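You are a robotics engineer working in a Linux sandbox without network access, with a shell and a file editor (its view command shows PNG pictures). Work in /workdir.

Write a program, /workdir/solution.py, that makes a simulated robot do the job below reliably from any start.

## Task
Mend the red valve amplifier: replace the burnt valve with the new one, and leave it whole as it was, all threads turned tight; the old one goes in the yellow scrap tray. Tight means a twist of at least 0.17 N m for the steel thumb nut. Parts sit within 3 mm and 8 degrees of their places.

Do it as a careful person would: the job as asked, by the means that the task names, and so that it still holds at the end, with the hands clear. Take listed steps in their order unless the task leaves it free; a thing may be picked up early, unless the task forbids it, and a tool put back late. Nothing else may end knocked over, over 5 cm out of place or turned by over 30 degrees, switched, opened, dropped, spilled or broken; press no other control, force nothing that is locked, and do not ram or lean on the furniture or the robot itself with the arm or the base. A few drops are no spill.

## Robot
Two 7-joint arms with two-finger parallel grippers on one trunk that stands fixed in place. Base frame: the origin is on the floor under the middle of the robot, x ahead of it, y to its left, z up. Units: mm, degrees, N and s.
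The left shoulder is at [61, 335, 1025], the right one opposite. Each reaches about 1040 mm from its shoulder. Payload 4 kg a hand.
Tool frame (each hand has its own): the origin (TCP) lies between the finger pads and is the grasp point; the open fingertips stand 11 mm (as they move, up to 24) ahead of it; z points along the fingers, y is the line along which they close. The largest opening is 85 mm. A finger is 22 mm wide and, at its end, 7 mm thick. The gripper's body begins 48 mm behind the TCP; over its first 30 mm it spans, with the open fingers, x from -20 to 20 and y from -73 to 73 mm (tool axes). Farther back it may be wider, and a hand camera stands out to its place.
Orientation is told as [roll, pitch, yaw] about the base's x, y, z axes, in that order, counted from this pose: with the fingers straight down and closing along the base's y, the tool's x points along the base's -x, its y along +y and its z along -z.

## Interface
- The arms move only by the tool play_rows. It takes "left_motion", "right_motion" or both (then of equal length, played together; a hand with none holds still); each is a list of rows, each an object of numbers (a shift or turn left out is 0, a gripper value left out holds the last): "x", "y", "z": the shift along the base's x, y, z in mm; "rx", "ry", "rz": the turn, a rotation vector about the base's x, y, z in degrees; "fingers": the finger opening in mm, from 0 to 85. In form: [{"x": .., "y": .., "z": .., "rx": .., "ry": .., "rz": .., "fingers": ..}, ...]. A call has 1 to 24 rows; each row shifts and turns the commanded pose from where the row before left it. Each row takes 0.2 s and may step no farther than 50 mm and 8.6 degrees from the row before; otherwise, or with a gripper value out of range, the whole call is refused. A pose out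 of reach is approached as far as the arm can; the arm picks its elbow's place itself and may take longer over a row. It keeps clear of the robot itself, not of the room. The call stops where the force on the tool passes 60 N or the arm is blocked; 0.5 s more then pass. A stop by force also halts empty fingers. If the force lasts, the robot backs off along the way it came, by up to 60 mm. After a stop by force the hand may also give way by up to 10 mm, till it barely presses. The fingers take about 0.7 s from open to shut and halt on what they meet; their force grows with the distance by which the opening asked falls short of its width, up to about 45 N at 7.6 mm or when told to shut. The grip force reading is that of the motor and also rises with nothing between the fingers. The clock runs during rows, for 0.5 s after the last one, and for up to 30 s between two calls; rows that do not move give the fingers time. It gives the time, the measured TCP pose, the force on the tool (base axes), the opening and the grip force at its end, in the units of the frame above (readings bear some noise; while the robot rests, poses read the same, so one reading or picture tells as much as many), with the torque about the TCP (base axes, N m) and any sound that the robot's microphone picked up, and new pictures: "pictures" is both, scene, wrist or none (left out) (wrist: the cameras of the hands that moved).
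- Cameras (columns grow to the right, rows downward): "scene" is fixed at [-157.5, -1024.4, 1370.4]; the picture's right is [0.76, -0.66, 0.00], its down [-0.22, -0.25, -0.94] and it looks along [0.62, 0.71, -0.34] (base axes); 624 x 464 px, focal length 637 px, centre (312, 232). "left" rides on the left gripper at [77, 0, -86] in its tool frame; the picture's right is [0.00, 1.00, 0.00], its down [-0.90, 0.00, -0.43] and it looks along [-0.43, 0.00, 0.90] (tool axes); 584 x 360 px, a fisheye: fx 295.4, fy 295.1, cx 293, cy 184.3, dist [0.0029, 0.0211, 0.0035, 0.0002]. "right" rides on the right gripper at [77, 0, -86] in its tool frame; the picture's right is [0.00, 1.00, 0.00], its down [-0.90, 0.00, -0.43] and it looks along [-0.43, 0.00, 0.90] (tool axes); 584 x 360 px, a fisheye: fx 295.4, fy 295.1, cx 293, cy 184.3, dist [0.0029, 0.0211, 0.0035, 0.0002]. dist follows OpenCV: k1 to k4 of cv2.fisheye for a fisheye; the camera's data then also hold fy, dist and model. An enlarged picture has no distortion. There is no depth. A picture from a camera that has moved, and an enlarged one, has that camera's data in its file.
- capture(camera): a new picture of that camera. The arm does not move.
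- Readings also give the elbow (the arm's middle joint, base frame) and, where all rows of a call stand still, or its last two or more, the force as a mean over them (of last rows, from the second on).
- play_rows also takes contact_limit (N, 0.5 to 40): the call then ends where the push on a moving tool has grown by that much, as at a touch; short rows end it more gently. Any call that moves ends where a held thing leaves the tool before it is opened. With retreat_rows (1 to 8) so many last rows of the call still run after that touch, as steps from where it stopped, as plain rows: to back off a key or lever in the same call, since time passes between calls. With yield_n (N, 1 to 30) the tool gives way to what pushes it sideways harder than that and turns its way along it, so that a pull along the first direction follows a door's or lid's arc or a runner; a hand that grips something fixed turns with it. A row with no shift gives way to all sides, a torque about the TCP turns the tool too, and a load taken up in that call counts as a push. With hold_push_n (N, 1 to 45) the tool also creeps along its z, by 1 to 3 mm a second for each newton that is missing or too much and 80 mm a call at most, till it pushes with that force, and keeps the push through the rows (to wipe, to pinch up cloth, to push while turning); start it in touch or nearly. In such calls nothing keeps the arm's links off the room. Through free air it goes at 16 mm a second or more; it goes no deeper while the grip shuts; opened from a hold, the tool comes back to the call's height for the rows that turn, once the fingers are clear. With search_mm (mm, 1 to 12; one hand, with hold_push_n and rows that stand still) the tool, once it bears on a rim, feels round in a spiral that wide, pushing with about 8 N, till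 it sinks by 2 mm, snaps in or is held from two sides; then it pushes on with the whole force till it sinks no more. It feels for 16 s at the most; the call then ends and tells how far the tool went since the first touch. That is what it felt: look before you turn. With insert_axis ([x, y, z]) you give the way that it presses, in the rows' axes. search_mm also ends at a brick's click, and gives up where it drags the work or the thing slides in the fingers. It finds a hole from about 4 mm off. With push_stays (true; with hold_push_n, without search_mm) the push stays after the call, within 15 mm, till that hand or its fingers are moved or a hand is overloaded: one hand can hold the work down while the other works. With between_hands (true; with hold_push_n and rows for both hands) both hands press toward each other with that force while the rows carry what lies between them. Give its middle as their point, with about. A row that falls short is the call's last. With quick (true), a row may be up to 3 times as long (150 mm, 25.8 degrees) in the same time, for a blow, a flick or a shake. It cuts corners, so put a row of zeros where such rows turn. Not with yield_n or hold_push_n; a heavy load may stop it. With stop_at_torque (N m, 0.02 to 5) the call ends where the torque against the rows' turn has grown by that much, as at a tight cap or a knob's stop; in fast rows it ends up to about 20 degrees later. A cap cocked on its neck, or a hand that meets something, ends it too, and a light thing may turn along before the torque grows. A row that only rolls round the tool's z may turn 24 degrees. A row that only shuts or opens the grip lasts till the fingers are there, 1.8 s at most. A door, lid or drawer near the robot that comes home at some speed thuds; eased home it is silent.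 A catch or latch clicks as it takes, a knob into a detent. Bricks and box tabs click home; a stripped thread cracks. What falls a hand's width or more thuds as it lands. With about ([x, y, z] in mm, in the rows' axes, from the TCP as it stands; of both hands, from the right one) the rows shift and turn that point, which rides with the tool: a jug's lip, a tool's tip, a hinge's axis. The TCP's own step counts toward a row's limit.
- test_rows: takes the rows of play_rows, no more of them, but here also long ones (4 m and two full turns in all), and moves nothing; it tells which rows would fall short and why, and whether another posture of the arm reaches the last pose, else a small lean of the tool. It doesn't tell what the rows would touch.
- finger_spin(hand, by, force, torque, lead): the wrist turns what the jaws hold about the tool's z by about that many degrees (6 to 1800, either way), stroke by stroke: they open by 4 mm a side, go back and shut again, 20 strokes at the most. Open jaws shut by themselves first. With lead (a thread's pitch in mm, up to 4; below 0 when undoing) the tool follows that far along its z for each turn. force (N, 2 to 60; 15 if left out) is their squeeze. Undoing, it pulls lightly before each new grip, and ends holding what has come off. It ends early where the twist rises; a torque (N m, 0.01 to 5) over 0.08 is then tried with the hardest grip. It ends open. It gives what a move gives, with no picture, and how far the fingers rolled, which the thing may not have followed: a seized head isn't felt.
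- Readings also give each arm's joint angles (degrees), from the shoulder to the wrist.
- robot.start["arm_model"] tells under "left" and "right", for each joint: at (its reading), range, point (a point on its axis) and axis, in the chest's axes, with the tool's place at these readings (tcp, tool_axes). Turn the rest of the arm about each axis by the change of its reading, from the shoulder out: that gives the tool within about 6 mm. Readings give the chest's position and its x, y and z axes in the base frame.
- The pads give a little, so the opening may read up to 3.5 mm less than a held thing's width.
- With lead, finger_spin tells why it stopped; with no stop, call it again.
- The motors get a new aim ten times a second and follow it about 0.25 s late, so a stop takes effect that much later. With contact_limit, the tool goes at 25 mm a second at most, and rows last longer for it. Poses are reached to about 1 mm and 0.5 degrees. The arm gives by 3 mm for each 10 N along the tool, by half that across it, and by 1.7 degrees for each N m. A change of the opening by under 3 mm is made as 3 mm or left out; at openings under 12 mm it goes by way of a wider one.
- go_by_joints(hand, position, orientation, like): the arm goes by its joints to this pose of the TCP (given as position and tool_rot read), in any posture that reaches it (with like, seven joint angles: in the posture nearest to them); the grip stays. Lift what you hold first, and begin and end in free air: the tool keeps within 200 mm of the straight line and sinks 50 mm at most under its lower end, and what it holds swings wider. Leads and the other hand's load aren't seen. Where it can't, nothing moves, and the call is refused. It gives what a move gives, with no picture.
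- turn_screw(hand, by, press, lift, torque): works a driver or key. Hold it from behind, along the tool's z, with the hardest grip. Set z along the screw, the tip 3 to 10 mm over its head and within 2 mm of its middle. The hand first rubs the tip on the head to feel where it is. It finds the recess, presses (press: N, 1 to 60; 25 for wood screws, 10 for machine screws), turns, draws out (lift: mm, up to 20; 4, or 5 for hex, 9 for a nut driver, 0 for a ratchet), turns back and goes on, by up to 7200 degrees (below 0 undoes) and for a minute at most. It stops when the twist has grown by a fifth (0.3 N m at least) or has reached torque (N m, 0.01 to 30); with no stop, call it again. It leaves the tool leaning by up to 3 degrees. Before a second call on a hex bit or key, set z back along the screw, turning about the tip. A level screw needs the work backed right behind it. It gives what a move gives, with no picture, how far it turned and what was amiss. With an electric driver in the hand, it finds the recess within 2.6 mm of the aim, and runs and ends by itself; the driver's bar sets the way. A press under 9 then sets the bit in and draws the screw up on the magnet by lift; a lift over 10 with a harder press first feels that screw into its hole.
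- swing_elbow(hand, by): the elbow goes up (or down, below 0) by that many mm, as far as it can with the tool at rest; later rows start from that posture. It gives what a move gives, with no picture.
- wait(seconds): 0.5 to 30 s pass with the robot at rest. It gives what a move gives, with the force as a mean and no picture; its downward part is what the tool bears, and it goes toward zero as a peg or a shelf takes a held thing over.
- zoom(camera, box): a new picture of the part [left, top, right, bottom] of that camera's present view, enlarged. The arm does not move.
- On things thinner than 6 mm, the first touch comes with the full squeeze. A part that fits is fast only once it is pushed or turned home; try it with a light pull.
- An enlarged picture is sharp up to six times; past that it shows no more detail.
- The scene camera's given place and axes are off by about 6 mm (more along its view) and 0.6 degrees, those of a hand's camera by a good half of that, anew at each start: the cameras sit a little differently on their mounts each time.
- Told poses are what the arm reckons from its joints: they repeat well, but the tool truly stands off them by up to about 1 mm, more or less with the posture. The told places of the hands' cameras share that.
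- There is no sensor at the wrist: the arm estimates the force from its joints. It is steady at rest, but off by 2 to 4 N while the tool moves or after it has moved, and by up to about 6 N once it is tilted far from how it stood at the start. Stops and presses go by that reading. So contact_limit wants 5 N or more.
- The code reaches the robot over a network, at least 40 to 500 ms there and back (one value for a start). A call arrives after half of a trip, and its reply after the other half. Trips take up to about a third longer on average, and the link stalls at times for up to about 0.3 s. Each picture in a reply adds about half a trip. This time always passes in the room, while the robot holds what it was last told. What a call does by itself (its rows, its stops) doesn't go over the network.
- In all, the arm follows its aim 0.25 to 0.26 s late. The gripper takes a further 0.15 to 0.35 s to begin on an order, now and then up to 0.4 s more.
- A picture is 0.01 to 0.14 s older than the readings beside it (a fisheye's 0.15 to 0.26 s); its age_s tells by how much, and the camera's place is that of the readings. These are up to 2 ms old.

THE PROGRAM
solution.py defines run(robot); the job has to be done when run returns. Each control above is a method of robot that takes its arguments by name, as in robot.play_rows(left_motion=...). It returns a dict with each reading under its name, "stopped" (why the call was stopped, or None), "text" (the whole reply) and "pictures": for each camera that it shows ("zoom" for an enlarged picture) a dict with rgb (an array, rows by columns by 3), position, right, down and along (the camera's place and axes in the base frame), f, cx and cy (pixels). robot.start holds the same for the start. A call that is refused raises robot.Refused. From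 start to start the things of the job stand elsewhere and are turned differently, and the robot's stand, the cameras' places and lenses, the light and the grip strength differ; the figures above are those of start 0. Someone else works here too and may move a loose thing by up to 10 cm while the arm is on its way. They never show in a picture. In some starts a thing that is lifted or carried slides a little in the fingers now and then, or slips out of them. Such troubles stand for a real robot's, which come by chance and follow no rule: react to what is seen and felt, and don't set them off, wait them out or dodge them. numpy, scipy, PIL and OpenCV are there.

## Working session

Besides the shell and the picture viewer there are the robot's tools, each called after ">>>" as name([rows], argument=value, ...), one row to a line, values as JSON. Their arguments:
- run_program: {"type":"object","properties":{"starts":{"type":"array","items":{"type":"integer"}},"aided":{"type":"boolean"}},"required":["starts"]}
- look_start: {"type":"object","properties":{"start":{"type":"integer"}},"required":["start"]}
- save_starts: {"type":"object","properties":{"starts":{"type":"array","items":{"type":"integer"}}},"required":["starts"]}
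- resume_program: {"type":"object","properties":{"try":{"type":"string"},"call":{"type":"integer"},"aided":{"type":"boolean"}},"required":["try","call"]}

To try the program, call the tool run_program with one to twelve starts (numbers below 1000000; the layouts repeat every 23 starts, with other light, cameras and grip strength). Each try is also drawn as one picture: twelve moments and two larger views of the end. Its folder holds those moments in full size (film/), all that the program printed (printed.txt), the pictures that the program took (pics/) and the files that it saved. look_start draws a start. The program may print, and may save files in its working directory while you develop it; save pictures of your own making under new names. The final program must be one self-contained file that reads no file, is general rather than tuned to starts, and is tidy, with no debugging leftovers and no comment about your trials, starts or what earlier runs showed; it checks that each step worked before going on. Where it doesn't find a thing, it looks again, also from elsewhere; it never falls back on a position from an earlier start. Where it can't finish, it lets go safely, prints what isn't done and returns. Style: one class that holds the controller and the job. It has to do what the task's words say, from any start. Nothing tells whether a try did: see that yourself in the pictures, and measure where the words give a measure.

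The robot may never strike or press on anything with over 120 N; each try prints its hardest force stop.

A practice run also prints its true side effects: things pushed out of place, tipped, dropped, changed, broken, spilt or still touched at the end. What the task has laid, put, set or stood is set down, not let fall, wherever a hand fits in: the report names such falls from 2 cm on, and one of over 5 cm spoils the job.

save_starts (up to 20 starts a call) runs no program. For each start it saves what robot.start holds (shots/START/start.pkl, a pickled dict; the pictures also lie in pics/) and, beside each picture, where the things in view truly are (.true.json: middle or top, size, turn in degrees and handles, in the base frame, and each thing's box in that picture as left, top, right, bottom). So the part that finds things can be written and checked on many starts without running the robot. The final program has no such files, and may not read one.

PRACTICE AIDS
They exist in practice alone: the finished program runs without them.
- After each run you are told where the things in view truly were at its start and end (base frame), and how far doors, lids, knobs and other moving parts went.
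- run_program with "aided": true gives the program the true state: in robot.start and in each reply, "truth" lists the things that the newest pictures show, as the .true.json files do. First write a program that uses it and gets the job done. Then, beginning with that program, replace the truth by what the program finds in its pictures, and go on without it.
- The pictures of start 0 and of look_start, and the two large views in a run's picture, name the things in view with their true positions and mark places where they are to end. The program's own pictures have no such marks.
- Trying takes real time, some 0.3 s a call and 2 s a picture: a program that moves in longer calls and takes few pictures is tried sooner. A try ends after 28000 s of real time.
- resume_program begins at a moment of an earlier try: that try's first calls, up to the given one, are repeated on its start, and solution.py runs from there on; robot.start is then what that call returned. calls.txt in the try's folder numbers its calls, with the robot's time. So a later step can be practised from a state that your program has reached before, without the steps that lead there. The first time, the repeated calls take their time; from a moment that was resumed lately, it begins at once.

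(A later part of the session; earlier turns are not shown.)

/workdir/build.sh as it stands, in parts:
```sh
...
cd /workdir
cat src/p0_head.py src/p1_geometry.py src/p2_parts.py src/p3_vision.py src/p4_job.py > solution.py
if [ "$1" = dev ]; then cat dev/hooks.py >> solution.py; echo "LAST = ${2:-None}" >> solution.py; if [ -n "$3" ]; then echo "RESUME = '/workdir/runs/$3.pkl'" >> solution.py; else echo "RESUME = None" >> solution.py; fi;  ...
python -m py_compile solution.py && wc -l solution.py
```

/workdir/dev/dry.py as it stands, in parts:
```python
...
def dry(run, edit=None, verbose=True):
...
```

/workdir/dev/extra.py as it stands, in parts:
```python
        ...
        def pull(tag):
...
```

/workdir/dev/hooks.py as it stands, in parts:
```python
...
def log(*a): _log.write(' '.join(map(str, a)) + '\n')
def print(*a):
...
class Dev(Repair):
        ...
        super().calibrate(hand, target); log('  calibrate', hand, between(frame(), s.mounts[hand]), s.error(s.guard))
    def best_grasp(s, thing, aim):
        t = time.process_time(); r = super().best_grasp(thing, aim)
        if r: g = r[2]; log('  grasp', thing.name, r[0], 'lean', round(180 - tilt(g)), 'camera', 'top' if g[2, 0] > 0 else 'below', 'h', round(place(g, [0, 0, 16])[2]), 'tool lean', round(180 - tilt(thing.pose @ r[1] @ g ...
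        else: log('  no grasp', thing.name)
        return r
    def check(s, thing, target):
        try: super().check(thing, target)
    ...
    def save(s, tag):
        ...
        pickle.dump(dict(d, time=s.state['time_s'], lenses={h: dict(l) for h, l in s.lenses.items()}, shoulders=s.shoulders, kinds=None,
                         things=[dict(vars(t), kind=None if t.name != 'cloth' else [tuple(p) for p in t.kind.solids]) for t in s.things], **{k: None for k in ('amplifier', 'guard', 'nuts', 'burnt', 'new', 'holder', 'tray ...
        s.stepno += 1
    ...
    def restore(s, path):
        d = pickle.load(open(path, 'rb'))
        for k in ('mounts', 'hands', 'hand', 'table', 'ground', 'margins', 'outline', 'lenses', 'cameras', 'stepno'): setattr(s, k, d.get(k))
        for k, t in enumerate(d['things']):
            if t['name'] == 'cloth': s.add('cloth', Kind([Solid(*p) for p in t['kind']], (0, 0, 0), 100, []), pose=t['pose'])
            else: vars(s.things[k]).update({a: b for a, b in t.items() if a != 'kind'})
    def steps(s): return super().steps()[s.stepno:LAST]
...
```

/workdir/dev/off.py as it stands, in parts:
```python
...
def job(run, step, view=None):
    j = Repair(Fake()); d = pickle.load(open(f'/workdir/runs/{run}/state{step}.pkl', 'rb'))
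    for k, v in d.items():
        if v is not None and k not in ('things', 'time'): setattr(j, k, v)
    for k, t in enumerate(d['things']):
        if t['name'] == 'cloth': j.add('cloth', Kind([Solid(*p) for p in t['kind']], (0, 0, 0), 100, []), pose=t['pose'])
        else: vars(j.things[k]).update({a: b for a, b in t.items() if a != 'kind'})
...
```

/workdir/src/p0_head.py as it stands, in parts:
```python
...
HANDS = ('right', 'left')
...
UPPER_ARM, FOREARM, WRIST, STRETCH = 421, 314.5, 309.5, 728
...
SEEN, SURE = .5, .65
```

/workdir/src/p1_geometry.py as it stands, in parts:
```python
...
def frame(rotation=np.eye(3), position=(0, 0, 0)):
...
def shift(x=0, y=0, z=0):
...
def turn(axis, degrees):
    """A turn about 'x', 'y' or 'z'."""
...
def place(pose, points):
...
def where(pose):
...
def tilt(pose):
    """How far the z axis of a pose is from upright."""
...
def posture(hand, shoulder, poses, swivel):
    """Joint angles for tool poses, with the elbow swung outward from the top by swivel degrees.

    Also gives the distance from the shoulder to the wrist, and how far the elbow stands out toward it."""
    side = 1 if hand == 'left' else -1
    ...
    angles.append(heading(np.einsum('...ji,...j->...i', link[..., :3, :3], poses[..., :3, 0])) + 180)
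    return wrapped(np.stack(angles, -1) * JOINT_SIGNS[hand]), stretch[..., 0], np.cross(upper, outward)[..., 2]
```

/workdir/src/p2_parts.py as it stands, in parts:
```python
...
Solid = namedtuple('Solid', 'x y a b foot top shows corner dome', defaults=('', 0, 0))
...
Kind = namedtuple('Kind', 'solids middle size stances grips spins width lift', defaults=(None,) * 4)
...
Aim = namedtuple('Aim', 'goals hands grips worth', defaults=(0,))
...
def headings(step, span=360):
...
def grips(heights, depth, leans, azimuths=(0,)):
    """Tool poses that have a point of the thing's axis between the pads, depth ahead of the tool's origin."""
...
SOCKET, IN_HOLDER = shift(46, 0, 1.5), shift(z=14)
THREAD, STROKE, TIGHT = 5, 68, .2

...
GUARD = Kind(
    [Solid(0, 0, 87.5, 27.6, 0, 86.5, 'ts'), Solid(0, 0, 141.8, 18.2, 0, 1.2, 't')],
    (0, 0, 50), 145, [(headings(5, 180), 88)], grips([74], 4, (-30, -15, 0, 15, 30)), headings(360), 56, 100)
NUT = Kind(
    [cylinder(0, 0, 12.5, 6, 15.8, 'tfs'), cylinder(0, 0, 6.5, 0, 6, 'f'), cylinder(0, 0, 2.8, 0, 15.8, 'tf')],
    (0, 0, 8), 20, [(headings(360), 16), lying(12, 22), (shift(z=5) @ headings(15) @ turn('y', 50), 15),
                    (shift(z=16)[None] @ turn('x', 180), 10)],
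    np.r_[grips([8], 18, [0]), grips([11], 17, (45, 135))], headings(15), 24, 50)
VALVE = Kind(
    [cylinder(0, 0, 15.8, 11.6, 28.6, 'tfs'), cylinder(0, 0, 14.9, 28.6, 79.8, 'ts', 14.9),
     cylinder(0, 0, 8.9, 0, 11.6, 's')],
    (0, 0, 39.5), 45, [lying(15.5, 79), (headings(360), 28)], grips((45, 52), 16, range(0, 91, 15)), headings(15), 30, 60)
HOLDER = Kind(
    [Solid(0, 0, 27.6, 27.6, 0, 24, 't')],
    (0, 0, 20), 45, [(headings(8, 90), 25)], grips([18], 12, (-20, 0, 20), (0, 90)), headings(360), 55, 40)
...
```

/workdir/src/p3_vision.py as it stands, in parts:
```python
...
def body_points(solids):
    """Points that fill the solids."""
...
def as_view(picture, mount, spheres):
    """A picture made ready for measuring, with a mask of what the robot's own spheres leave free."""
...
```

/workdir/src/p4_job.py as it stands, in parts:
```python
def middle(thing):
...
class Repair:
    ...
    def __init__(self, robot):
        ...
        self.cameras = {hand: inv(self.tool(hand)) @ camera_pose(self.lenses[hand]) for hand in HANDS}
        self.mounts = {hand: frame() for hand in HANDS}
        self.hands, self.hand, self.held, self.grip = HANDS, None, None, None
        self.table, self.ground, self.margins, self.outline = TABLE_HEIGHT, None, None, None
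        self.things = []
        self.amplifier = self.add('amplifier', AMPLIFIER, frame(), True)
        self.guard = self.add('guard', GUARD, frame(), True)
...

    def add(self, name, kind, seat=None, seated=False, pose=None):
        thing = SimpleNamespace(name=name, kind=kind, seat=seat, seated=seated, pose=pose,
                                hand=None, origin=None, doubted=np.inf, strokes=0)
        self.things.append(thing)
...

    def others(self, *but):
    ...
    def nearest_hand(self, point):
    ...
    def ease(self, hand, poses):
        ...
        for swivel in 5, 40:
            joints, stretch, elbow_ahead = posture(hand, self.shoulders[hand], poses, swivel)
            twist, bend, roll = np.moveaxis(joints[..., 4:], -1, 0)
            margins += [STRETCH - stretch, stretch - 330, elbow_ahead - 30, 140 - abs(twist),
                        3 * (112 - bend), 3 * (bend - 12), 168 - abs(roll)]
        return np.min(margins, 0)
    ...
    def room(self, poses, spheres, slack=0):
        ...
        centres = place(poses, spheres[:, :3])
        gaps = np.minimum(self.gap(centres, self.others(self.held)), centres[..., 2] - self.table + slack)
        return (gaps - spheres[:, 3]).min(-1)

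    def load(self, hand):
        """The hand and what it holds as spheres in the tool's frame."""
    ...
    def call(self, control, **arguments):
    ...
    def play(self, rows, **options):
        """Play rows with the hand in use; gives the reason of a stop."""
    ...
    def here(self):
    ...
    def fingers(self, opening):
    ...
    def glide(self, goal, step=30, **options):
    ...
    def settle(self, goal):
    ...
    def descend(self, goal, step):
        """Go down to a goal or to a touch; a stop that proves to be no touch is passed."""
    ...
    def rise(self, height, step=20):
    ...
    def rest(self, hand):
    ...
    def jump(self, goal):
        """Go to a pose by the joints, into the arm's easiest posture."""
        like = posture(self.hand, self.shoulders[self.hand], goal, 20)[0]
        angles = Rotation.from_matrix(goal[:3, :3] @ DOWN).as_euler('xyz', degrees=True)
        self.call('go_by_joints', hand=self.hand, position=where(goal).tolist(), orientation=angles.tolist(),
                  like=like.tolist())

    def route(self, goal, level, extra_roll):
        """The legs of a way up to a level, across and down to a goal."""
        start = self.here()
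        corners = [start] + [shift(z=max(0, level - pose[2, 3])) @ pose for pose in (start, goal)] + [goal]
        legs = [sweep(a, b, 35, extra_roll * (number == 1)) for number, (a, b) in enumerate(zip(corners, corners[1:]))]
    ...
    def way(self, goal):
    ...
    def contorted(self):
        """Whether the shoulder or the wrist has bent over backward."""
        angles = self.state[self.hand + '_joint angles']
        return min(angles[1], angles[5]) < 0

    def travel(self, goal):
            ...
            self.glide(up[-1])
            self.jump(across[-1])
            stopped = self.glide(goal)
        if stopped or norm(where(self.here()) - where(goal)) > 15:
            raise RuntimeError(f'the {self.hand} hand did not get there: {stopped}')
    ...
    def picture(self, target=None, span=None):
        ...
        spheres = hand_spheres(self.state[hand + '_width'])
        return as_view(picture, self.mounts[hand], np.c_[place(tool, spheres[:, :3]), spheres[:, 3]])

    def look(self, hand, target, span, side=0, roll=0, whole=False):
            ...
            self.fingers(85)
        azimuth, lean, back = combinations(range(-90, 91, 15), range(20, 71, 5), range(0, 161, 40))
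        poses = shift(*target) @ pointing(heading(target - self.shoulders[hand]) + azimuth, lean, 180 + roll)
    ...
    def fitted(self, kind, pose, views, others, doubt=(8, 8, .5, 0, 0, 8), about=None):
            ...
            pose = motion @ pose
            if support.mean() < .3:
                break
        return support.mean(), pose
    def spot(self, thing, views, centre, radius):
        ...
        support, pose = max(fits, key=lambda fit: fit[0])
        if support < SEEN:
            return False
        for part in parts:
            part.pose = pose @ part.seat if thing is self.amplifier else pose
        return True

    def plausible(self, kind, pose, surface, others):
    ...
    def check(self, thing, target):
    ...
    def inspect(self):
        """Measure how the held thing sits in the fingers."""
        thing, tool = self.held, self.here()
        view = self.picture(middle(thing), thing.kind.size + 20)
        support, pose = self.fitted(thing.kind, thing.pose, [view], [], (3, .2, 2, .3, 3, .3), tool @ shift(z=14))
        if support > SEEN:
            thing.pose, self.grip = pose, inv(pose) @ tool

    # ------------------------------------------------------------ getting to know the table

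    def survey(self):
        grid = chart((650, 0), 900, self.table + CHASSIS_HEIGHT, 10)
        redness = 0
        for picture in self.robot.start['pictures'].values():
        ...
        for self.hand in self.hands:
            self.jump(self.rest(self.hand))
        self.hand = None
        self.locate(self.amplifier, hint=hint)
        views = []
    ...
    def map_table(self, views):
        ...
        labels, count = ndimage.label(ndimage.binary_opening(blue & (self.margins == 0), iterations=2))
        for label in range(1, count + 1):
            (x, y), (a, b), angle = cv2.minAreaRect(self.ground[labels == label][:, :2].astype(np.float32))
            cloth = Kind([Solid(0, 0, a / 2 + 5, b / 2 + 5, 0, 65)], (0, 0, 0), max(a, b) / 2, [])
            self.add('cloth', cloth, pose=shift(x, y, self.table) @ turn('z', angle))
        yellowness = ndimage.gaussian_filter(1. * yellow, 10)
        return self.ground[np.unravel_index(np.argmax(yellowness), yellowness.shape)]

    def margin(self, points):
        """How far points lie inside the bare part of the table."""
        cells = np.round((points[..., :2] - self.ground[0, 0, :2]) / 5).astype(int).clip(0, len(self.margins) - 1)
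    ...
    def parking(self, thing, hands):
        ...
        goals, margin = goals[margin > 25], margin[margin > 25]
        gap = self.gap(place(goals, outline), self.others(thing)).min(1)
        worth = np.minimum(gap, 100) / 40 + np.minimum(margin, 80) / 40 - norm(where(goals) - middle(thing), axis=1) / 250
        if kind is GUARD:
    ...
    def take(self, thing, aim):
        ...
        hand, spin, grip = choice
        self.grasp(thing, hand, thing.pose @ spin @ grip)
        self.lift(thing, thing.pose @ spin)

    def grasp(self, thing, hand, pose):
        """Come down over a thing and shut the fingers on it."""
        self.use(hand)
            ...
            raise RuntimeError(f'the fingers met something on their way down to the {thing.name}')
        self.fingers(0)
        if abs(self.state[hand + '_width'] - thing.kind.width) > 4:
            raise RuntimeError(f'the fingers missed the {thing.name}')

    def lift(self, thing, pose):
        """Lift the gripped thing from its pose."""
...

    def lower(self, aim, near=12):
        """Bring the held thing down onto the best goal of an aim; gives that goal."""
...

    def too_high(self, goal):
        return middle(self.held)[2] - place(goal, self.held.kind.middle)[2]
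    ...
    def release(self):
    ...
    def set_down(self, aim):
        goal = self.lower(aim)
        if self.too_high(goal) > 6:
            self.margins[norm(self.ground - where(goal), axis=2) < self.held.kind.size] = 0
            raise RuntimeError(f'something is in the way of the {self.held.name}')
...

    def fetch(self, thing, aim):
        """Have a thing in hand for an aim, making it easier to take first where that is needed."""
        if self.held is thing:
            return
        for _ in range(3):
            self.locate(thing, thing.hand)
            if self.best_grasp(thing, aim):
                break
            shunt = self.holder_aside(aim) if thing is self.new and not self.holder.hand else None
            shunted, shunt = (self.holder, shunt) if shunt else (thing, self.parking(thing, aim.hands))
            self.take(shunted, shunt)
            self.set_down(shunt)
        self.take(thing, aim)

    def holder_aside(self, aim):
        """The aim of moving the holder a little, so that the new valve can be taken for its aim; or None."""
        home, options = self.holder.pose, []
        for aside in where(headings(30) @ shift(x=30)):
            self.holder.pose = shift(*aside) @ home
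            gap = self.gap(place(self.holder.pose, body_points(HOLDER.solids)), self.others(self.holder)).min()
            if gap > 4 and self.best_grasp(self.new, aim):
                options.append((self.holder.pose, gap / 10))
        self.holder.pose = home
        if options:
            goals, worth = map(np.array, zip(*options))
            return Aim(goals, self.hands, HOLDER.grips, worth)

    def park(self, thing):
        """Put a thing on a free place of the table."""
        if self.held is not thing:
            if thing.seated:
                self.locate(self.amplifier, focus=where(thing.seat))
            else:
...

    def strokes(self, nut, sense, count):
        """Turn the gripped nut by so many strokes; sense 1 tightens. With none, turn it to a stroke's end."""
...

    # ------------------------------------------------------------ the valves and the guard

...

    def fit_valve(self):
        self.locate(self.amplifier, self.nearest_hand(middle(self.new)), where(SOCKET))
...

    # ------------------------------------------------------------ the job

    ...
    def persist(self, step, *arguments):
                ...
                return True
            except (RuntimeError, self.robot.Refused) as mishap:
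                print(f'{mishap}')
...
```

```bash
cd /workdir && cat dev/dry.py; ls runs | tail -30 | tr '\n' ' '; grep -h "jump" runs/022_start{1,4,6,7,9,12,14,16,17,21}/log.txt | awk '!/-19\.\]/' | cut -c1-120 | head -40
```

```text
"""kinematic dry run of the planning from a saved state: dry.py RUN [RUN..]"""
exec(open('/workdir/dev/off.py').read())
class Dry(Repair):
    verbose = True
    def setup(s):
        s.poses = {h: s.rest(h) for h in HANDS}; s.robot.test_rows = s.test_rows; s.pulls = 0; s.sync(); s.nrows = 0; s.minroom = {}
    def sync(s):
        for h in HANDS:
            s.state[h + '_position'] = where(s.poses[h]); s.state[h + '_tool_rot'] = Rotation.from_matrix(s.poses[h][:3, :3] @ DOWN).as_euler('xyz', degrees=True)
            s.state[h + '_joint angles'] = [0, 20, 0, 0, 0, 20, 0]
    def step(s, p, r):
        v = [r.get(k, 0) for k in ROW_KEYS]
        return frame(Rotation.from_rotvec(v[3:], degrees=True).as_matrix() @ p[:3, :3], where(p) + v[:3])
    def test_rows(s, **k):
        p = s.poses[s.hand]; last = None
        for r in list(k.values())[0]:
            p = s.step(p, r); j = posture(s.hand, s.shoulders[s.hand], p, 25)[0]
            if last is not None and abs(j - last)[[4, 6]].max() > 200 or abs(j[5]) > 117: return {'text': 'short'}
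            last = j
        return {'text': ''}
    def call(s, control, **a):
        h = s.hand; stopped = None
        if control == 'go_by_joints':
            s.poses[h] = frame(Rotation.from_euler('xyz', a['orientation'], degrees=True).as_matrix() @ DOWN, a['position']); s.say('jump')
        if control == 'play_rows':
            for r in a[h + '_motion']:
                assert norm([r.get(k, 0) for k in 'xyz']) <= 50 and (norm([r.get(k, 0) for k in ('rx', 'ry', 'rz')]) <= 8.6 or abs(r['rz']) <= 24 and not r.get('rx')), r
                p = s.step(s.poses[h], r); s.nrows += 1
                if r == {'z': 4.}: s.pulls += 1
                if r == {'z': 4.} and not (s.stepname == 'remove_nut' and s.pulls % 11 == 0) or r == {'z': -4.}: continue
                if 'contact_limit' in a and s.held and (p @ inv(s.grip))[2, 3] < s.held.origin[2, 3] - 1:
                    stopped = 'touch'; s.heard += 'snap'; break
                s.poses[h] = p
                if 'fingers' in r:
                    s.state[h + '_width'] = r['fingers'] or s.target.kind.width
                    s.state[h + '_ft_torque'] = [0, 0, .4 if not r['fingers'] and s.target.strokes <= 0 else 0]
        s.sync()
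        if s.held: s.held.pose = s.here() @ inv(s.grip)
        return {'stopped': stopped}
    def say(s, *a):
        if s.verbose: print('  ', *a)
    def picture(s, *a): return None
    def spot(s, *a): return True
    def fitted(s, kind, pose, *a): return (0 if kind is VALVE and not s.held and a[0] == [None, None] else 1), pose
    def grasp(s, thing, hand, pose):
        s.target = thing; s.say('take', thing.name, hand, where(pose), 'lean', round(180 - tilt(pose)), 'ease', s.ease(hand, pose).round()); super().grasp(thing, hand, pose)
    def release(s):
        s.say('put', s.held.name, middle(s.held), 'lean', round(180 - tilt(s.here())), 'ease', s.ease(s.hand, s.here()).round()); super().release()
    def persist(s, step, *a):
        s.stepname = step.__name__; return super().persist(step, *a)
    def steps(s): return super().steps()[1:]
def dry(run, edit=None, verbose=True):
    j = job(run, 1); j.__class__ = Dry; j.verbose = verbose; j.setup()
    if edit: edit(j)
    t = time.time(); j.run(); print(run, 'rows', j.nrows, 'cpu', round(time.time() - t, 1)); return j
if __name__ == '__main__':
    for run in sys.argv[1:]: dry(run)
019_start0 020_start0 021_start1 021_start10 021_start12 021_start14 021_start16 021_start17 021_start18 021_start21 021_start4 021_start6 021_start7 021_start9 022_start1 022_start10 022_start12 022_start14 022_start16 022_start17 022_start18 022_start21 022_start4 022_start6 022_start7 022_start9 023_start21 023_start7 024_start12 024_start21     jump [-30.  26. -62.  81.  23.  87. 149.] [-52.  20. -48.  98.  23.  50. -18.]
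    jump [ -0.  20. -40.  81.  13.  84. 141.] [-53.  21. -49.  97.  23.  50. -18.]
    jump [ -20.    7.   -8.  111.  142.  -47. -133.] [-68.  18. -70. 110. -12.  39.  24.]
    jump [  1.  14. -30.  81.   7.  87. 150.] [-52.  21. -48.  97.  23.  50. -18.]
    jump [-38.  35. -83.  82.  34.  93. 139.] [-53.  21. -50.  98.  24.  50. -20.]
    jump [ -55.    8.  -26.  111.  145.  -45. -136.] [-86.  18. -68. 110. -12.  39.  24.]
    jump [-50.  21. -89.  90.  21.  90. 141.] [-52.  20. -48.  98.  23.  50. -18.]
    jump [ 43.  13.   4.  73.  -1.  94. 141.] [-52.  21. -49.  97.  24.  51. -20.]
    jump [ -42.    6.  -11.  112.  143.  -46. -134.] [-90.  18. -71. 111. -12.  38.  24.]
    jump [ -42.    7.  -11.  112.  142.  -46. -133.] [-89.  18. -70. 110. -13.  39.  24.]
    jump [ -28.   10.   13.  107.  138.  -48. -131.] [-86.  21. -62. 106.  -8.  38.  19.]
    jump [ -53.    9.  -27.  110.  147.  -44. -138.] [-83.  18. -68. 109. -11.  39.  22.]
```

```bash
cd /workdir && python - <<'E'
import pickle
s=pickle.load(open('shots/18/start.pkl','rb'))
print(s['arm_model']['right']['range'])
E
grep  "!!\|^==\|jump" runs/021_start18/log.txt | cut -c1-150 | head -30;  grep  "!!\|^==\|jump" runs/021_start10/log.txt | cut -c1-150 | head -20; grep -h "lowered\|  lift" runs/022_start10/log.txt | cut -c1-150
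```

```text
[[-175.0, 175.0], [-126.0, 126.0], [-175.0, 175.0], [2.0, 145.0], [-175.0, 175.0], [-117.0, 117.0], [-175.0, 175.0]]
== survey [] t 0.0 cpu 0 wall 0
    jump [ -18.    8.   21.   95.   -3.   77. -140.] [-53.  21. -49.  98.  23.  50. -19.]
    jump [-43. -31. -55. 127.   4.  50. -25.] [ -68.   18. -127.  127.   49.   79.  -89.]
    jump [-121.    1. -147.  119.   35.   75. -119.] [ -52.   11.  -91.  118.   40.   85. -133.]
!! it found no way there; nothing moved
    jump [ -66.   13. -108.  112.   41.   94. -129.] [-54.  22. -51.  97.  24.  51. -20.]
    jump [-44. -26. -58. 125.   9.  48. -30.] [ -66.   16. -122.  125.   50.   76.  -84.]
    jump [-106.    0. -133.  119.   35.   76. -120.] [ -53.   11.  -92.  119.   41.   84. -133.]
!! it found no way there; nothing moved
    jump [ -65.   12. -106.  112.   40.   94. -128.] [-54.  21. -51.  98.  24.  50. -19.]
    jump [-43. -26. -58. 125.   9.  48. -30.] [ -66.   16. -122.  125.   50.   75.  -84.]
    jump [-108.    0. -134.  119.   35.   75. -120.] [ -51.   11.  -91.  119.   41.   85. -134.]
!! it found no way there; nothing moved
    jump [ -66.   12. -107.  112.   40.   94. -129.] [-54.  21. -50.  97.  24.  51. -19.]
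    jump [-43. -26. -58. 126.   8.  48. -29.] [ -66.   16. -122.  125.   50.   75.  -84.]
    jump [-107.    0. -134.  119.   35.   75. -120.] [ -52.   11.  -92.  119.   41.   85. -134.]
!! it found no way there; nothing moved
    jump [ -66.   12. -107.  112.   40.   94. -128.] [-54.  21. -51.  98.  24.  50. -20.]
    jump [-44. -25. -59. 125.   9.  48. -30.] [ -66.   16. -122.  125.   50.   75.  -84.]
    jump [-107.    0. -134.  120.   35.   75. -120.] [ -52.   11.  -91.  119.   41.   85. -134.]
!! it found no way there; nothing moved
    jump [ -65.   12. -107.  112.   41.   94. -129.] [-54.  21. -50.  98.  24.  50. -19.]
    jump [-43. -25. -58. 125.   9.  48. -30.] [ -66.   16. -122.  125.   51.   75.  -85.]
    jump [-107.    0. -134.  119.   35.   75. -120.] [ -51.   11.  -90.  119.   41.   84. -134.]
!! it found no way there; nothing moved
    jump [ -66.   13. -108.  112.   41.   94. -129.] [-53.  21. -50.  98.  24.  50. -20.]
    jump [-43. -26. -58. 126.   8.  47. -29.] [ -66.   16. -121.  125.   51.   76.  -85.]
    jump [-107.    0. -134.  119.   35.   75. -120.] [ -51.   11.  -91.  119.   41.   85. -134.]
!! it found no way there; nothing moved
    jump [ -66.   12. -107.  112.   40.   94. -129.] [-53.  21. -50.  98.  24.  50. -20.]
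== survey [] t 0.0 cpu 0 wall 0
    jump [  20.   18.   56.   79.  -15.   91. -145.] [-52.  21. -49.  97.  24.  51. -20.]
    jump [-67. -26. -72. 120.   0.  43. -16.] [-54.  12. -98. 119.  52.  67. -74.]
    jump [-107.   -7. -123.  114.   32.   66. -105.] [ -39.   14.  -76.  114.   47.   83. -127.]
!! it found no way there; nothing moved
    jump [  2. -56.  55. 112.  24.  74.  34.] [-52.  21. -49.  97.  24.  51. -20.]
    jump [-33.  -3. -62. 120.  37.  52. -57.] [-53.  12. -96. 119.  52.  67. -74.]
    jump [-105.   -8. -120.  114.   32.   65. -104.] [ -39.   15.  -75.  114.   47.   83. -128.]
!! it found no way there; nothing moved
    jump [  2. -56.  55. 112.  24.  75.  35.] [-52.  22. -49.  97.  24.  51. -19.]
    jump [-31.  -2. -62. 120.  39.  54. -60.] [-53.  12. -97. 119.  53.  66. -74.]
    jump [-110.   -6. -126.  114.   33.   66. -106.] [ -38.   15.  -75.  114.   47.   83. -127.]
!! it found no way there; nothing moved
    jump [  2. -56.  55. 112.  25.  75.  35.] [-53.  21. -49.  97.  24.  50. -19.]
    jump [-31.  -2. -62. 120.  39.  54. -60.] [-54.  12. -97. 119.  52.  66. -74.]
    jump [-111.   -6. -128.  115.   33.   66. -106.] [ -39.   15.  -76.  114.   47.   82. -127.]
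!! it found no way there; nothing moved
    jump [  2. -56.  55. 112.  25.  74.  35.] [-52.  21. -49.  97.  24.  51. -19.]
    jump [-30.  -2. -61. 120.  39.  53. -59.] [-52.  12. -96. 119.  52.  66. -74.]
    jump [ -98.  -10. -112.  114.   29.   64. -102.] [ -40.   15.  -76.  114.   47.   82. -127.]
  lift right thumb nut right strokes 33 width 22.8 force 38.5 joints [-58.  48. -66. 113.  54.  57.  37.] t 602.0
  lowered right thumb nut -0.9 [ 494.2 -666.3  748.7] joints [-65.  64. -57.  83.  58.  65.  58.] t 617.0
  lift left thumb nut right strokes 33 width 22.8 force 38.9 joints [-24.  64. -64.  74.  57.  75.  32.] t 789.1
  lowered left thumb nut -1.2 [ 704.2 -561.3  748.7] joints [-34.  77. -58.  40.  58.  82.  60.] t 805.9
  lift guard right strokes 0 width 56.1 force 38.9 joints [-28.  39. -38.  94.  28.  57.  19.] t 838.6
  lowered guard -1.8 [ 389.2 -911.3  748.7] joints [-70.  65. -32.  45.  30.  77.  78.] t 860.8
  lift burnt valve right strokes 0 width 30.0 force 38.6 joints [-54.  52. -14. 103. -50.  64. -31.] t 904.1
  lowered burnt valve -1.8 [ 936.4 -443.6  770.1] joints [  3.  70.  14.  44.   1.  38. -28.] t 925.8
  lift valve holder right strokes 0 width 56.1 force 38.6 joints [-33.  36.  19. 118. -23.  29.  42.] t 978.5
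  lowered valve holder -0.7 [ 298.8 -595.   748.5] joints [-35.  34.  18. 123. -23.  26.  44.] t 996.5
  lift new valve right strokes 0 width 28.7 force 38.7 joints [-57.  61.  17.  79. -41.  85. -19.] t 1024.3
  lowered new valve 6.5 [ 497.5 -395.5  796.7] joints [-57.  52. -36.  93. -17.  61. 122.] t 1046.3
  lift guard right strokes 0 width 56.1 force 38.3 joints [-73.  68. -44.  44.  41.  80.  74.] t 1101.1
  lowered guard -2.1 [ 533.4 -368.7  795.2] joints [-34.  43. -48.  95.  36.  59.  12.] t 1126.5
  lift right thumb nut right strokes 33 width 22.8 force 38.6 joints [-55.  54. -31.  83.  33.  52.  73.] t 1178.2
  lowered right thumb nut -2.0 [ 433.  -445.5  803.1] joints [-36.  33. -28. 113.  25.  40.  30.] t 1198.2
  lift left thumb nut right strokes 33 width 22.8 force 38.6 joints [-27.  69. -25.  41.  24.  72.  71.] t 1359.2
  lowered left thumb nut 4.2 [ 634.1 -291.7  803. ] joints [ -6.  50. -20.  74.  19.  60.  20.] t 1376.8
```

```bash
cd /workdir && python - <<'E'
import re,glob,numpy as np,collections
np.set_printoptions(precision=1,suppress=True)
for d in sorted(glob.glob('runs/022_start*')):
    E=collections.defaultdict(list)
    for l in open(d+'/log.txt'):
        m=re.match(r'  spot (.*) r25 (\w+) views.*True.*err \[(.*?)\]',l)
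        if m:
            e=np.array(m[3].split(),float)
            if abs(e).max()<9: E[m[2],m[1].split()[-1]].append(e)
    print(d[-7:])
    for h in 'right','left':
        print('  ',h,' '.join(f"{k[1][:5]}{np.mean(v,0)}" for k,v in E.items() if k[0]==h))
E
```

```text
_start1
   right holde[ 0.6  0.6 -0.8] valve[ 1.3  0.8 -0.5] ampli[-0.6  1.6 -1. ] guard[-0.5  1.4 -0.4] nut[ 0.5  1.  -1.8]
   left ampli[-1.4 -0.9 -1.3] tray[0.5 0.2 0.7] valve[ 0.  -1.1 -1.7] nut[ 0.2 -0.7 -1.8]
start10
   right ampli[ 0.6  0.4 -0.9] tray[0.8 0.5 0.6] holde[ 0.5 -0.8 -0.7] valve[ 0.5 -0.6 -0.7] guard[ 1.2 -0.1 -3. ] nut[ 1.1 -0.5 -2. ]
   left 
start12
   right ampli[ 1.9  3.  -1.8] holde[ 4.1  1.8 -1.3] valve[ 3.6  1.2 -1.5] guard[ 3.1  0.  -3.8] nut[ 3.8  0.1 -2.1]
   left tray[-0.5  1.6  0.9] ampli[-1.9 -0.3 -1.4] valve[-0.6  0.1 -1.9] nut[-0.7 -0.4 -1. ]
start14
   right ampli[-1.6  1.4 -0.4] holde[-0.1  0.6 -0.2] valve[-0.2  0.6 -0.2] guard[-0.2  0.5 -3. ] nut[-0.2  0.4 -0.9]
   left tray[-0.5  2.3  1.7] ampli[-1.6  0.4 -0.8] valve[-0.7  0.6 -0.4] nut[-0.4  0.6 -1.1]
start16
   right ampli[-1.9 -0.4 -0.1] holde[-2.3  0.2  0.9] valve[-1.2 -0.6 -0.5] guard[-1.8  0.1 -0.7] nut[-1.4  0.2  0.2]
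   left tray[-1.   0.4  1.3] ampli[-2.5  1.  -0.3] valve[-1.6  0.3 -1.2] nut[-1.1  0.5 -0.7]
start17
   right ampli[-1.2  0.8 -0.8] holde[-0.9  0.7 -0.4] valve[-0.5  0.6 -0.8] guard[-0.4  1.1 -1.8] nut[-0.4  0.9 -1.5]
   left tray[-1.2  2.1  1.3] ampli[-1.5 -0.1 -0.9] valve[-0.3  0.3 -0.1] nut[ 0.6 -0.4 -1.6]
start18
   right 
   left 
start21
   right ampli[-2.2 -0.2 -0.1] holde[-1.4 -0.2  0.2] valve[-1.  -0.3  0.3] guard[-1.   0.1 -2.1] nut[-1.3 -0.3 -0.5]
   left tray[-0.   1.2  1.2] ampli[-1.3  0.1 -0.3] valve[-0.3  0.8 -0.5] nut[ 0.3  0.6 -0.3]
_start4
   right holde[-2.   0.1  0.1] valve[-1.3  0.5 -0.6] ampli[-1.4 -0.8 -0.3] guard[-1.   0.  -0.2] nut[-1.8 -0.3 -0.3]
   left ampli[-1.8 -0.4 -0.5] tray[-1.8  0.6  1.4] valve[-1.8 -0.4 -0.3] nut[-1.6 -0.2 -0.3]
_start6
   right holde[ 0.5  1.1 -0.9] valve[ 0.8  0.4 -1.4] ampli[-0.2  1.8 -1.4] guard[ 0.7  2.1 -2.6] nut[ 0.9  0.6 -1.2]
   left ampli[ 0.8 -1.2 -1.9] tray[1.7 0.  0. ] valve[ 1.  -0.6 -2.3] nut[ 1.2 -1.2 -2.4]
_start7
   right holde[-0.1  1.1 -0.4] valve[ 0.2  1.1 -0.8] ampli[-1.9  0.7 -0.9] guard[ 0.2  0.4 -3.6] nut[ 0.1  0.4 -1.2]
   left ampli[-2.   0.5 -0.9] tray[-1.8  2.5  1.1] valve[-1.9  1.3 -1.1] nut[-1.4  1.1 -1.3]
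_start9
   right holde[-1.6  0.3  0.3] valve[-1.5  1.  -0.5] ampli[-2.1  0.1  0.2] guard[-1.   0.1 -1.9] nut[-1.4  1.2 -0.5]
   left ampli[-2.  -1.5  0.3] tray[-1.9 -1.2  1.9] valve[-2.3 -0.7 -0.4] nut[-2.1 -0.9 -0.4]
```

```bash
cd /workdir && rm dev/extra.py && cp -r src /tmp/src_before && python - <<'E'
import re
def sub(path, pairs):
    s = open(path).read()
    for a, b in pairs:
        assert s.count(a) == 1, (s.count(a), a)
        s = s.replace(a, b)
    open(path, 'w').write(s)

sub('src/p1_geometry.py', [
("    Also gives the distance from the shoulder to the wrist, and how far the elbow stands out toward it.\"\"\"",
 "    Also gives the line from the shoulder to the wrist.\"\"\""),
("stretch[..., 0], np.cross(upper, outward)[..., 2]", "span"),
])
sub('src/p2_parts.py', [("THREAD, STROKE, TIGHT = 5, 68, .2", "THREAD, STROKE = 5, 68")])

sub('src/p4_job.py', [
("""        self.mounts = {hand: frame() for hand in HANDS}
""", """        self.mounts = {hand: frame() for hand in HANDS}
        self.offsets = {hand: frame() for hand in HANDS}
"""),
("        self.things = []\n", "        self.things, self.cloths = [], []\n"),
("""    def add(self, name, kind, seat=None, seated=False, pose=None):
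        thing = SimpleNamespace(name=name, kind=kind, seat=seat, seated=seated, pose=pose,
""", """    def add(self, name, kind, seat=None, seated=False):
        thing = SimpleNamespace(name=name, kind=kind, seat=seat, seated=seated, pose=None,
"""),
("""            joints, stretch, elbow_ahead = posture(hand, self.shoulders[hand], poses, swivel)
            twist, bend, roll = np.moveaxis(joints[..., 4:], -1, 0)
            margins += [STRETCH - stretch, stretch - 330, elbow_ahead - 30, 140 - abs(twist),
""", """            joints, span = posture(hand, self.shoulders[hand], poses, swivel)
            stretch, level = norm(span, axis=-1), norm(span[..., :2], axis=-1)
            twist, bend, roll = np.moveaxis(joints[..., 4:], -1, 0)
            margins += [STRETCH - stretch, stretch - 330, level - 140, 140 - abs(twist),
"""),
("""        gaps = np.minimum(self.gap(centres, self.others(self.held)), centres[..., 2] - self.table + slack)
""", """        obstacles = self.others(self.held) + (self.cloths if self.attempt < 4 else [])
        gaps = np.minimum(self.gap(centres, obstacles), centres[..., 2] - self.table + slack)
"""),
('''        """Go to a pose by the joints, into the arm's easiest posture."""''',
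 '''        """Go to a pose by the joints, into the arm's easiest posture; tells whether there was a way."""'''),
("""        self.call('go_by_joints', hand=self.hand, position=where(goal).tolist(), orientation=angles.tolist(),
                  like=like.tolist())
""", """        try:
            self.call('go_by_joints', hand=self.hand, position=where(goal).tolist(), orientation=angles.tolist(),
                      like=like.tolist())
        except self.robot.Refused:
            return False
        return True
"""),
('''        """Whether the shoulder or the wrist has bent over backward."""
        angles = self.state[self.hand + '_joint angles']
        return min(angles[1], angles[5]) < 0
''', '''        """Whether the wrist has bent over backward, or the shoulder is wound up near its limits."""
        angles = self.state[self.hand + '_joint angles']
        return angles[5] < 0 or max(abs(angles[0]), abs(angles[2])) > 155
'''),
("""            self.jump(across[-1])
            stopped = self.glide(goal)
""", """            above = self.jump(across[-1]) or rows or self.jump(self.rest(self.hand)) and self.jump(across[-1])
            stopped = self.glide(goal) if above else self.play(self.way(goal) or [])
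"""),
("""        return as_view(picture, self.mounts[hand], np.c_[place(tool, spheres[:, :3]), spheres[:, 3]])
""", """        view = as_view(picture, self.mounts[hand], np.c_[place(tool, spheres[:, :3]), spheres[:, 3]])
        view.pose = self.offsets[hand] @ view.pose
        return view
"""),
("range(20, 71, 5), range(0, 161, 40))", "range(5, 71, 5), range(0, 161, 40))"),
("            if support.mean() < .3:\n", "            if support.mean() < .2:\n"),
("""        if support < SEEN:
            return False
        for part in parts:
""", """        if support < SEEN:
            return False
        if thing is self.guard and pose[:3, 0] @ thing.pose[:3, 0] < 0:
            pose = pose @ turn('z', 180)
        for part in parts:
"""),
("""        thing, tool = self.held, self.here()
        view = self.picture(middle(thing), thing.kind.size + 20)
        support, pose = self.fitted(thing.kind, thing.pose, [view], [], (3, .2, 2, .3, 3, .3), tool @ shift(z=14))
        if support > SEEN:
            thing.pose, self.grip = pose, inv(pose) @ tool
""", """        thing, tool = self.held, self.here()
        view, pads, fits = self.picture(middle(thing), thing.kind.size + 20), tool @ shift(z=14), []
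        view.pose = inv(self.offsets[self.hand]) @ view.pose
        for angle in 0, -8, 8, -16, 16:
            turned = pads @ turn('y', angle) @ inv(pads) @ thing.pose
            support, pose = self.fitted(thing.kind, turned, [view], [], (3, .2, 2, .3, 3, .3), pads)
            fits.append((support - abs(angle) / 150, pose))
        support, pose = max(fits, key=lambda fit: fit[0])
        if support > SEEN:
            thing.pose, self.grip = pose, inv(pose) @ tool
"""),
("""            self.jump(self.rest(self.hand))
        self.hand = None
""", """            if not self.jump(self.rest(self.hand)):
                self.travel(self.rest(self.hand))
        self.hand = None
"""),
("""        for label in range(1, count + 1):
            (x, y), (a, b), angle = cv2.minAreaRect(self.ground[labels == label][:, :2].astype(np.float32))
            cloth = Kind([Solid(0, 0, a / 2 + 5, b / 2 + 5, 0, 65)], (0, 0, 0), max(a, b) / 2, [])
            self.add('cloth', cloth, pose=shift(x, y, self.table) @ turn('z', angle))
""", """        self.cloths = [self.cloth(self.ground[labels == label][:, :2]) for label in range(1, count + 1)]
"""),
('''    def margin(self, points):
''', '''    def cloth(self, points):
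        """A heap of cloth as a row of boxes over the points that it covers."""
        strips = points[:, 1] // 30
        corners = [(points[strips == strip].min(0), points[strips == strip].max(0)) for strip in np.unique(strips)]
        solids = [Solid(*(low + high) / 2, *(high - low) / 2 + 6, 0, 65) for low, high in corners]
        return SimpleNamespace(kind=SimpleNamespace(solids=solids), pose=shift(z=self.table))

    def margin(self, points):
'''),
("        gap = self.gap(place(goals, outline), self.others(thing)).min(1)\n",
 "        gap = self.gap(place(goals, outline), self.others(thing) + self.cloths).min(1)\n"),
("""        self.grasp(thing, hand, thing.pose @ spin @ grip)
""", """        self.grasp(thing, hand, thing.pose @ spin @ grip)
        if thing.kind is NUT and not self.loose():
            thing.seated = True
            raise RuntimeError(f'the {thing.name} is held by its thread')
"""),
("""        self.fingers(0)
        if abs(self.state[hand + '_width'] - thing.kind.width) > 4:
""", """        self.fingers(0)
        if self.state[hand + '_width'] < thing.kind.width / 2:
            thing.seated = False
        if abs(self.state[hand + '_width'] - thing.kind.width) > 4:
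"""),
])

s = open('src/p4_job.py').read()
def between(s, a, b, new):
    i, j = s.index(a), s.index(b)
    return s[:i] + new + s[j:]

s = between(s, "    def lower(self", "    def too_high(", '''    def best_goal(self, aim):
        """The goal of an aim that is best for the held thing; if need be, one where the fingers touch first."""
        for height in 0, 8:
            poses = shift(z=height) @ aim.goals @ self.grip
            merit = self.merit(self.hand, poses, self.held.kind) + aim.worth
            merit -= [norm(between(self.here(), pose)[3:]) / 360 for pose in poses]
            if merit.max(initial=-np.inf) > -np.inf:
                return aim.goals[merit.argmax()]
        raise RuntimeError(f'there is no way to put the {self.held.name} down')

    def lower(self, aim, near=12):
        """Bring the held thing down onto the best goal of an aim; gives that goal."""
        thing = self.held
        for _ in range(3):
            goal, grip = self.best_goal(aim), self.grip
            self.travel(shift(z=thing.kind.lift) @ goal @ grip)
            thing.origin = goal
            self.inspect()
            if norm(between(grip, self.grip)) < 4:
                break
        self.settle(shift(z=thing.kind.lift) @ goal @ self.grip)
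        base = self.base(place(goal, thing.kind.middle))
        if base:
            self.check(base, where(goal))
        self.touch_down(goal, near)
        return goal

    def touch_down(self, goal, near):
        """Bring the held thing straight down on a goal till it touches, and slowly from near above it."""
        if self.descend(shift(z=near) @ goal @ self.grip, 8) < 3:
            self.settle(shift(z=near) @ goal @ self.grip)
            self.descend(shift(z=-8) @ goal @ self.grip, 2.5)

''')
s = s.replace("        if self.too_high(goal) > 6:\n            self.margins", "        if self.too_high(goal) > 9:\n            self.margins")

s = between(s, "    def fetch(self", "    def park(self", '''    def fetch(self, thing, aim):
        """Have a thing in hand for an aim, making it easier to take first where that is needed."""
        if self.held is thing:
            return
        for _ in range(3):
            self.locate(thing, thing.hand)
            if self.best_grasp(thing, aim):
                break
            self.make_way(thing, aim)
        self.take(thing, aim)

    def make_way(self, thing, aim):
        """Move the holder a little, or else the thing itself, so that the thing can be taken for its aim."""
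        shunts = [(thing, self.parking(thing, self.hands))]
        if thing is self.new and tilt(thing.pose) > 45 and not self.holder.hand:
            goals = frame(position=where(headings(30) @ shift(x=30))) @ self.holder.pose
            gap = self.gap(place(goals, body_points(HOLDER.solids)), self.others(self.holder) + self.cloths).min(1)
            shunts.insert(0, (self.holder, Aim(goals[gap > 4], self.hands, HOLDER.grips, gap[gap > 4] / 10)))
        for mover, shunt in shunts:
            home, helpful = mover.pose, []
            for index in self.dice.permutation(len(shunt.goals))[:80]:
                mover.pose = shunt.goals[index]
                if self.best_grasp(thing, aim):
                    helpful.append(index)
            mover.pose = home
            shunt = shunt._replace(goals=shunt.goals[helpful], worth=shunt.worth[helpful])
            if helpful and self.best_grasp(mover, shunt):
                self.take(mover, shunt)
                self.set_down(shunt)
                return

''')

s = between(s, "    def strokes(self", "    # ------------------------------------------------------------ the valves", '''    def centre(self, pose, sense):
        """Grip a nut from the two ends of a stroke by turns, so that the fingers draw the hand over its axis.

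        How far that is from the pose where the nut was seen corrects all later views of this hand."""
        for end in -sense, sense, -sense, sense:
            across = self.here()[:3, 1] * [1, 1, 0]
            drawn = frame(position=across * (across @ (where(self.here()) - where(pose))))
            pose, self.offsets[self.hand] = drawn @ pose, drawn @ self.offsets[self.hand]
            self.fingers(NUT.width + 8)
            self.settle(pose @ turn('z', end * STROKE / 2))
            self.fingers(0)

    def strokes(self, nut, sense, count):
        """Turn the gripped nut by so many strokes, from the end of one; sense 1 tightens."""
        onward = [{'rz': -sense * STROKE / 3, 'z': -sense * .25}] * 3
        back = [{key: -value for key, value in row.items()} for row in onward]
        stopped = self.play(([{'fingers': NUT.width + 8.}] + back + [{'fingers': 0.}] + onward) * count)
        nut.strokes -= sense * count
        if stopped or abs(self.state[self.hand + '_width'] - NUT.width) > 4:
            raise RuntimeError(f'the {nut.name} cannot be turned: {stopped}')

    def loose(self):
        """Whether what is gripped follows a light pull."""
        height = self.here()[2, 3]
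        self.play([{'z': 4.}, {}, {}])
        if self.here()[2, 3] - height > 1.5:
            return True
        self.play([{'z': -4.}])
        return False

    def remove_nut(self, nut):
        if nut.seated:
            hand, pose = self.nut_grasp(nut)
            self.grasp(nut, hand, pose)
            self.centre(pose, -1)
            for _ in range(30):
                self.strokes(nut, -1, 3)
                if self.loose():
                    break
            else:
                raise RuntimeError(f'the {nut.name} does not come off')
            self.lift(nut, self.here() @ inv(NUT.grips[0]))
        self.park(nut)

    def fit_nut(self, nut):
        hand, pose = self.nut_grasp(nut)
        if nut.seated:
            self.grasp(nut, hand, pose)
        else:
            self.start_nut(nut, Aim((pose @ inv(NUT.grips[0]))[None], [hand], NUT.grips[:1]))
        self.centre(pose, 1)
        self.tighten(nut)
        self.rise(NUT.lift)

    def start_nut(self, nut, aim):
        """Set a nut on its stud, and keep it gripped till the thread holds it."""
        self.fetch(nut, aim)
        goal = self.lower(aim, 14)
        if not self.catches(nut):
            self.touch_down(goal, 14)
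            self.feel_in(3.5)
            if not self.catches(nut):
                raise RuntimeError(f'the {nut.name} missed its stud')
        self.held, nut.seated, nut.pose = None, True, self.amplifier.pose @ nut.seat

    def catches(self, nut):
        """Turn the held nut back a little and then onward; tells whether the thread has taken it."""
        pose = nut.pose
        self.glide(pose @ turn('z', 25) @ self.grip)
        self.glide(shift(z=-.7) @ pose @ turn('z', -25) @ self.grip)
        return not self.loose()

    def tighten(self, nut):
        """Give a nut as many strokes as took it off, then more till several in a row have met a firm twist.

        The twist is what goes out of the reading when the fingers open."""
        self.strokes(nut, 1, max(nut.strokes, 0))
        firmness = 0
        for _ in range(45):
            self.strokes(nut, 1, 1)
            twist = self.state[self.hand + '_ft_torque'][2]
            self.fingers(NUT.width + 8)
            firmness = max(firmness + twist - self.state[self.hand + '_ft_torque'][2] - .05, 0)
            if firmness > .5:
                return
        raise RuntimeError(f'the {nut.name} does not get tight')

''')

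s = between(s, "    def fit_valve(self", "    # ------------------------------------------------------------ the job", '''    def snapped(self):
        """Whether the new valve was heard to snap home, and not to come out since."""
        return 'snap' in self.heard.rpartition('pop')[2]

    def push_home(self, goal):
        if not self.snapped() and self.too_high(goal) < 16:
            self.play([{'z': -1.}] * 20, contact_limit=26)

    def fit_valve(self):
        self.locate(self.amplifier, self.nearest_hand(middle(self.new)), where(SOCKET))
        aim = Aim(self.amplifier.pose @ SOCKET @ VALVE.spins, self.hands, VALVE.grips)
        self.fetch(self.new, aim)
        self.heard = ''
        goal = self.lower(aim, 20)
        if self.too_high(goal) < 8:
            self.push_home(goal)
        if not self.snapped():
            self.feel_in(5)
            self.push_home(goal)
        if not self.snapped():
            raise RuntimeError('the new valve did not go home')
        self.release()
        if not self.snapped():
            raise RuntimeError('the new valve came out again')
        self.new.seated, self.new.pose = True, self.amplifier.pose @ SOCKET

    def fit_guard(self):
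        self.locate(self.amplifier, self.guard.hand)
        aim = Aim(self.amplifier.pose[None], self.hands, GUARD.grips)
        self.fetch(self.guard, aim)
        goal = self.lower(aim, 24)
        if 5 < self.too_high(goal) < 20:
            self.feel_in(4)
        if self.too_high(goal) > 8:
            raise RuntimeError('the guard missed its studs')
        self.release()
        self.locate(self.guard, self.hand)
        holes = [where(nut.seat) for nut in self.nuts]
        if norm(place(self.guard.pose, holes) - place(goal, holes), axis=1).max() > 7:
            raise RuntimeError('the guard does not sit on its studs')
        self.guard.seated = True

''')
s = s.replace("except (RuntimeError, self.robot.Refused) as mishap", "except (RuntimeError, ValueError, self.robot.Refused) as mishap")
open('src/p4_job.py', 'w').write(s)

sub('dev/hooks.py', [
("kind=None if t.name != 'cloth' else [tuple(p) for p in t.kind.solids]) for t in s.things]", "kind=None) for t in s.things], cloths=[(c.pose, [tuple(p) for p in c.kind.solids]) for c in s.cloths]"),
("'outline', 'lenses', 'cameras', 'stepno'): setattr(s, k, d.get(k))", "'outline', 'lenses', 'cameras', 'stepno', 'offsets'): setattr(s, k, d.get(k))\n        s.cloths = [SimpleNamespace(pose=p, kind=SimpleNamespace(solids=[Solid(*x) for x in c])) for p, c in d['cloths']]"),
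("""            if t['name'] == 'cloth': s.add('cloth', Kind([Solid(*p) for p in t['kind']], (0, 0, 0), 100, []), pose=t['pose'])
            else: vars""", "            vars"),
("    def best_grasp(s, thing, aim):\n        t = time.process_time(); r = super().best_grasp(thing, aim)\n",
 "    def take(s, thing, aim):\n        t = time.process_time(); r = super().best_grasp(thing, aim)\n"),
("        else: log('  no grasp', thing.name)\n        return r\n", """        super().take(thing, aim)
    def make_way(s, thing, aim):
        t = time.process_time(); log('  make way for', thing.name); super().make_way(thing, aim); log(f'  made way cpu {time.process_time() - t:.1f}')
    def centre(s, pose, sense):
        o = where(s.offsets[s.hand]); super().centre(pose, sense); log('  centre', s.hand, where(s.offsets[s.hand]) - o, 'total', where(s.offsets[s.hand]), 'F', s.state[s.hand + '_contact_force'], 'at', where(s.here()))
    def catches(s, nut):
        r = super().catches(nut); log('  catches', r, where(nut.pose), s.state[s.hand + '_contact_force']); return r
    def jump(s, goal):
        r = super().jump(goal)
        if not r: log('    jump refused', where(s.here()), where(goal), np.round(s.state[s.hand + '_joint angles']))
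        return r
"""),
])
sub('dev/off.py', [
("    for k, v in d.items():\n        if v is not None and k not in ('things', 'time'): setattr(j, k, v)",
 "    for k, v in d.items():\n        if v is not None and k not in ('things', 'time', 'cloths'): setattr(j, k, v)\n    j.cloths = [SimpleNamespace(pose=p, kind=SimpleNamespace(solids=[Solid(*x) for x in c])) for p, c in d.get('cloths', [])]"),
("j.add('cloth', Kind([Solid(*p) for p in t['kind']], (0, 0, 0), 100, []), pose=t['pose'])", "j.cloths.append(SimpleNamespace(pose=t['pose'], kind=SimpleNamespace(solids=[Solid(*p) for p in t['kind']])))"),
])
sub('dev/dry.py', [
("if r == {'z': 4.} and not (s.stepname == 'remove_nut' and s.pulls % 11 == 0) or r == {'z': -4.}: continue",
 "if r == {'z': 4.} and (s.target.seated and s.target.strokes < 33 or s.held) or r == {'z': -4.}: continue"),
])
E
./build.sh dev && time python dev/dry.py 022_start10 022_start16 022_start1 022_start17 2>&1 | cut -c1-160
```

```text
1421 solution.py
   take right thumb nut right [ 432.85 -445.1   828.73] lean 0 ease 72.0
Traceback (most recent call last):
  File "/workdir/dev/dry.py", line 57, in <module>
    for run in sys.argv[1:]: dry(run)
                             ~~~^^^^^
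  File "/workdir/dev/dry.py", line 55, in dry
    t = time.time(); j.run(); print(run, 'rows', j.nrows, 'cpu', round(time.time() - t, 1)); return j
                     ~~~~~^^
  File "/workdir/solution.py", line 1300, in run
    while steps and self.persist(*steps[0][1:]):
                    ~~~~~~~~~~~~^^^^^^^^^^^^^^^
  File "/workdir/dev/dry.py", line 50, in persist
    s.stepname = step.__name__; return super().persist(step, *a)
                                       ~~~~~~~~~~~~~~~^^^^^^^^^^
  File "/workdir/solution.py", line 1277, in persist
    step(*arguments)
    ~~~~^^^^^^^^^^^^
  File "/workdir/solution.py", line 1151, in remove_nut
    self.park(nut)
    ~~~~~~~~~^^^^^
  File "/workdir/solution.py", line 1092, in park
    self.set_down(self.parking(thing, [self.hand]))
    ~~~~~~~~~~~~~^^^^^^^^^^^^^^^^^^^^^^^^^^^^^^^^^^
  File "/workdir/solution.py", line 1045, in set_down
    goal = self.lower(aim)
  File "/workdir/solution.py", line 1016, in lower
    self.inspect()
    ~~~~~~~~~~~~^^
  File "/workdir/solution.py", line 842, in inspect
    view.pose = inv(self.offsets[self.hand]) @ view.pose
                                               ^^^^^^^^^
AttributeError: 'NoneType' object has no attribute 'pose'
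real	0m0.938s
user	0m0.955s
sys	0m0.091s
```

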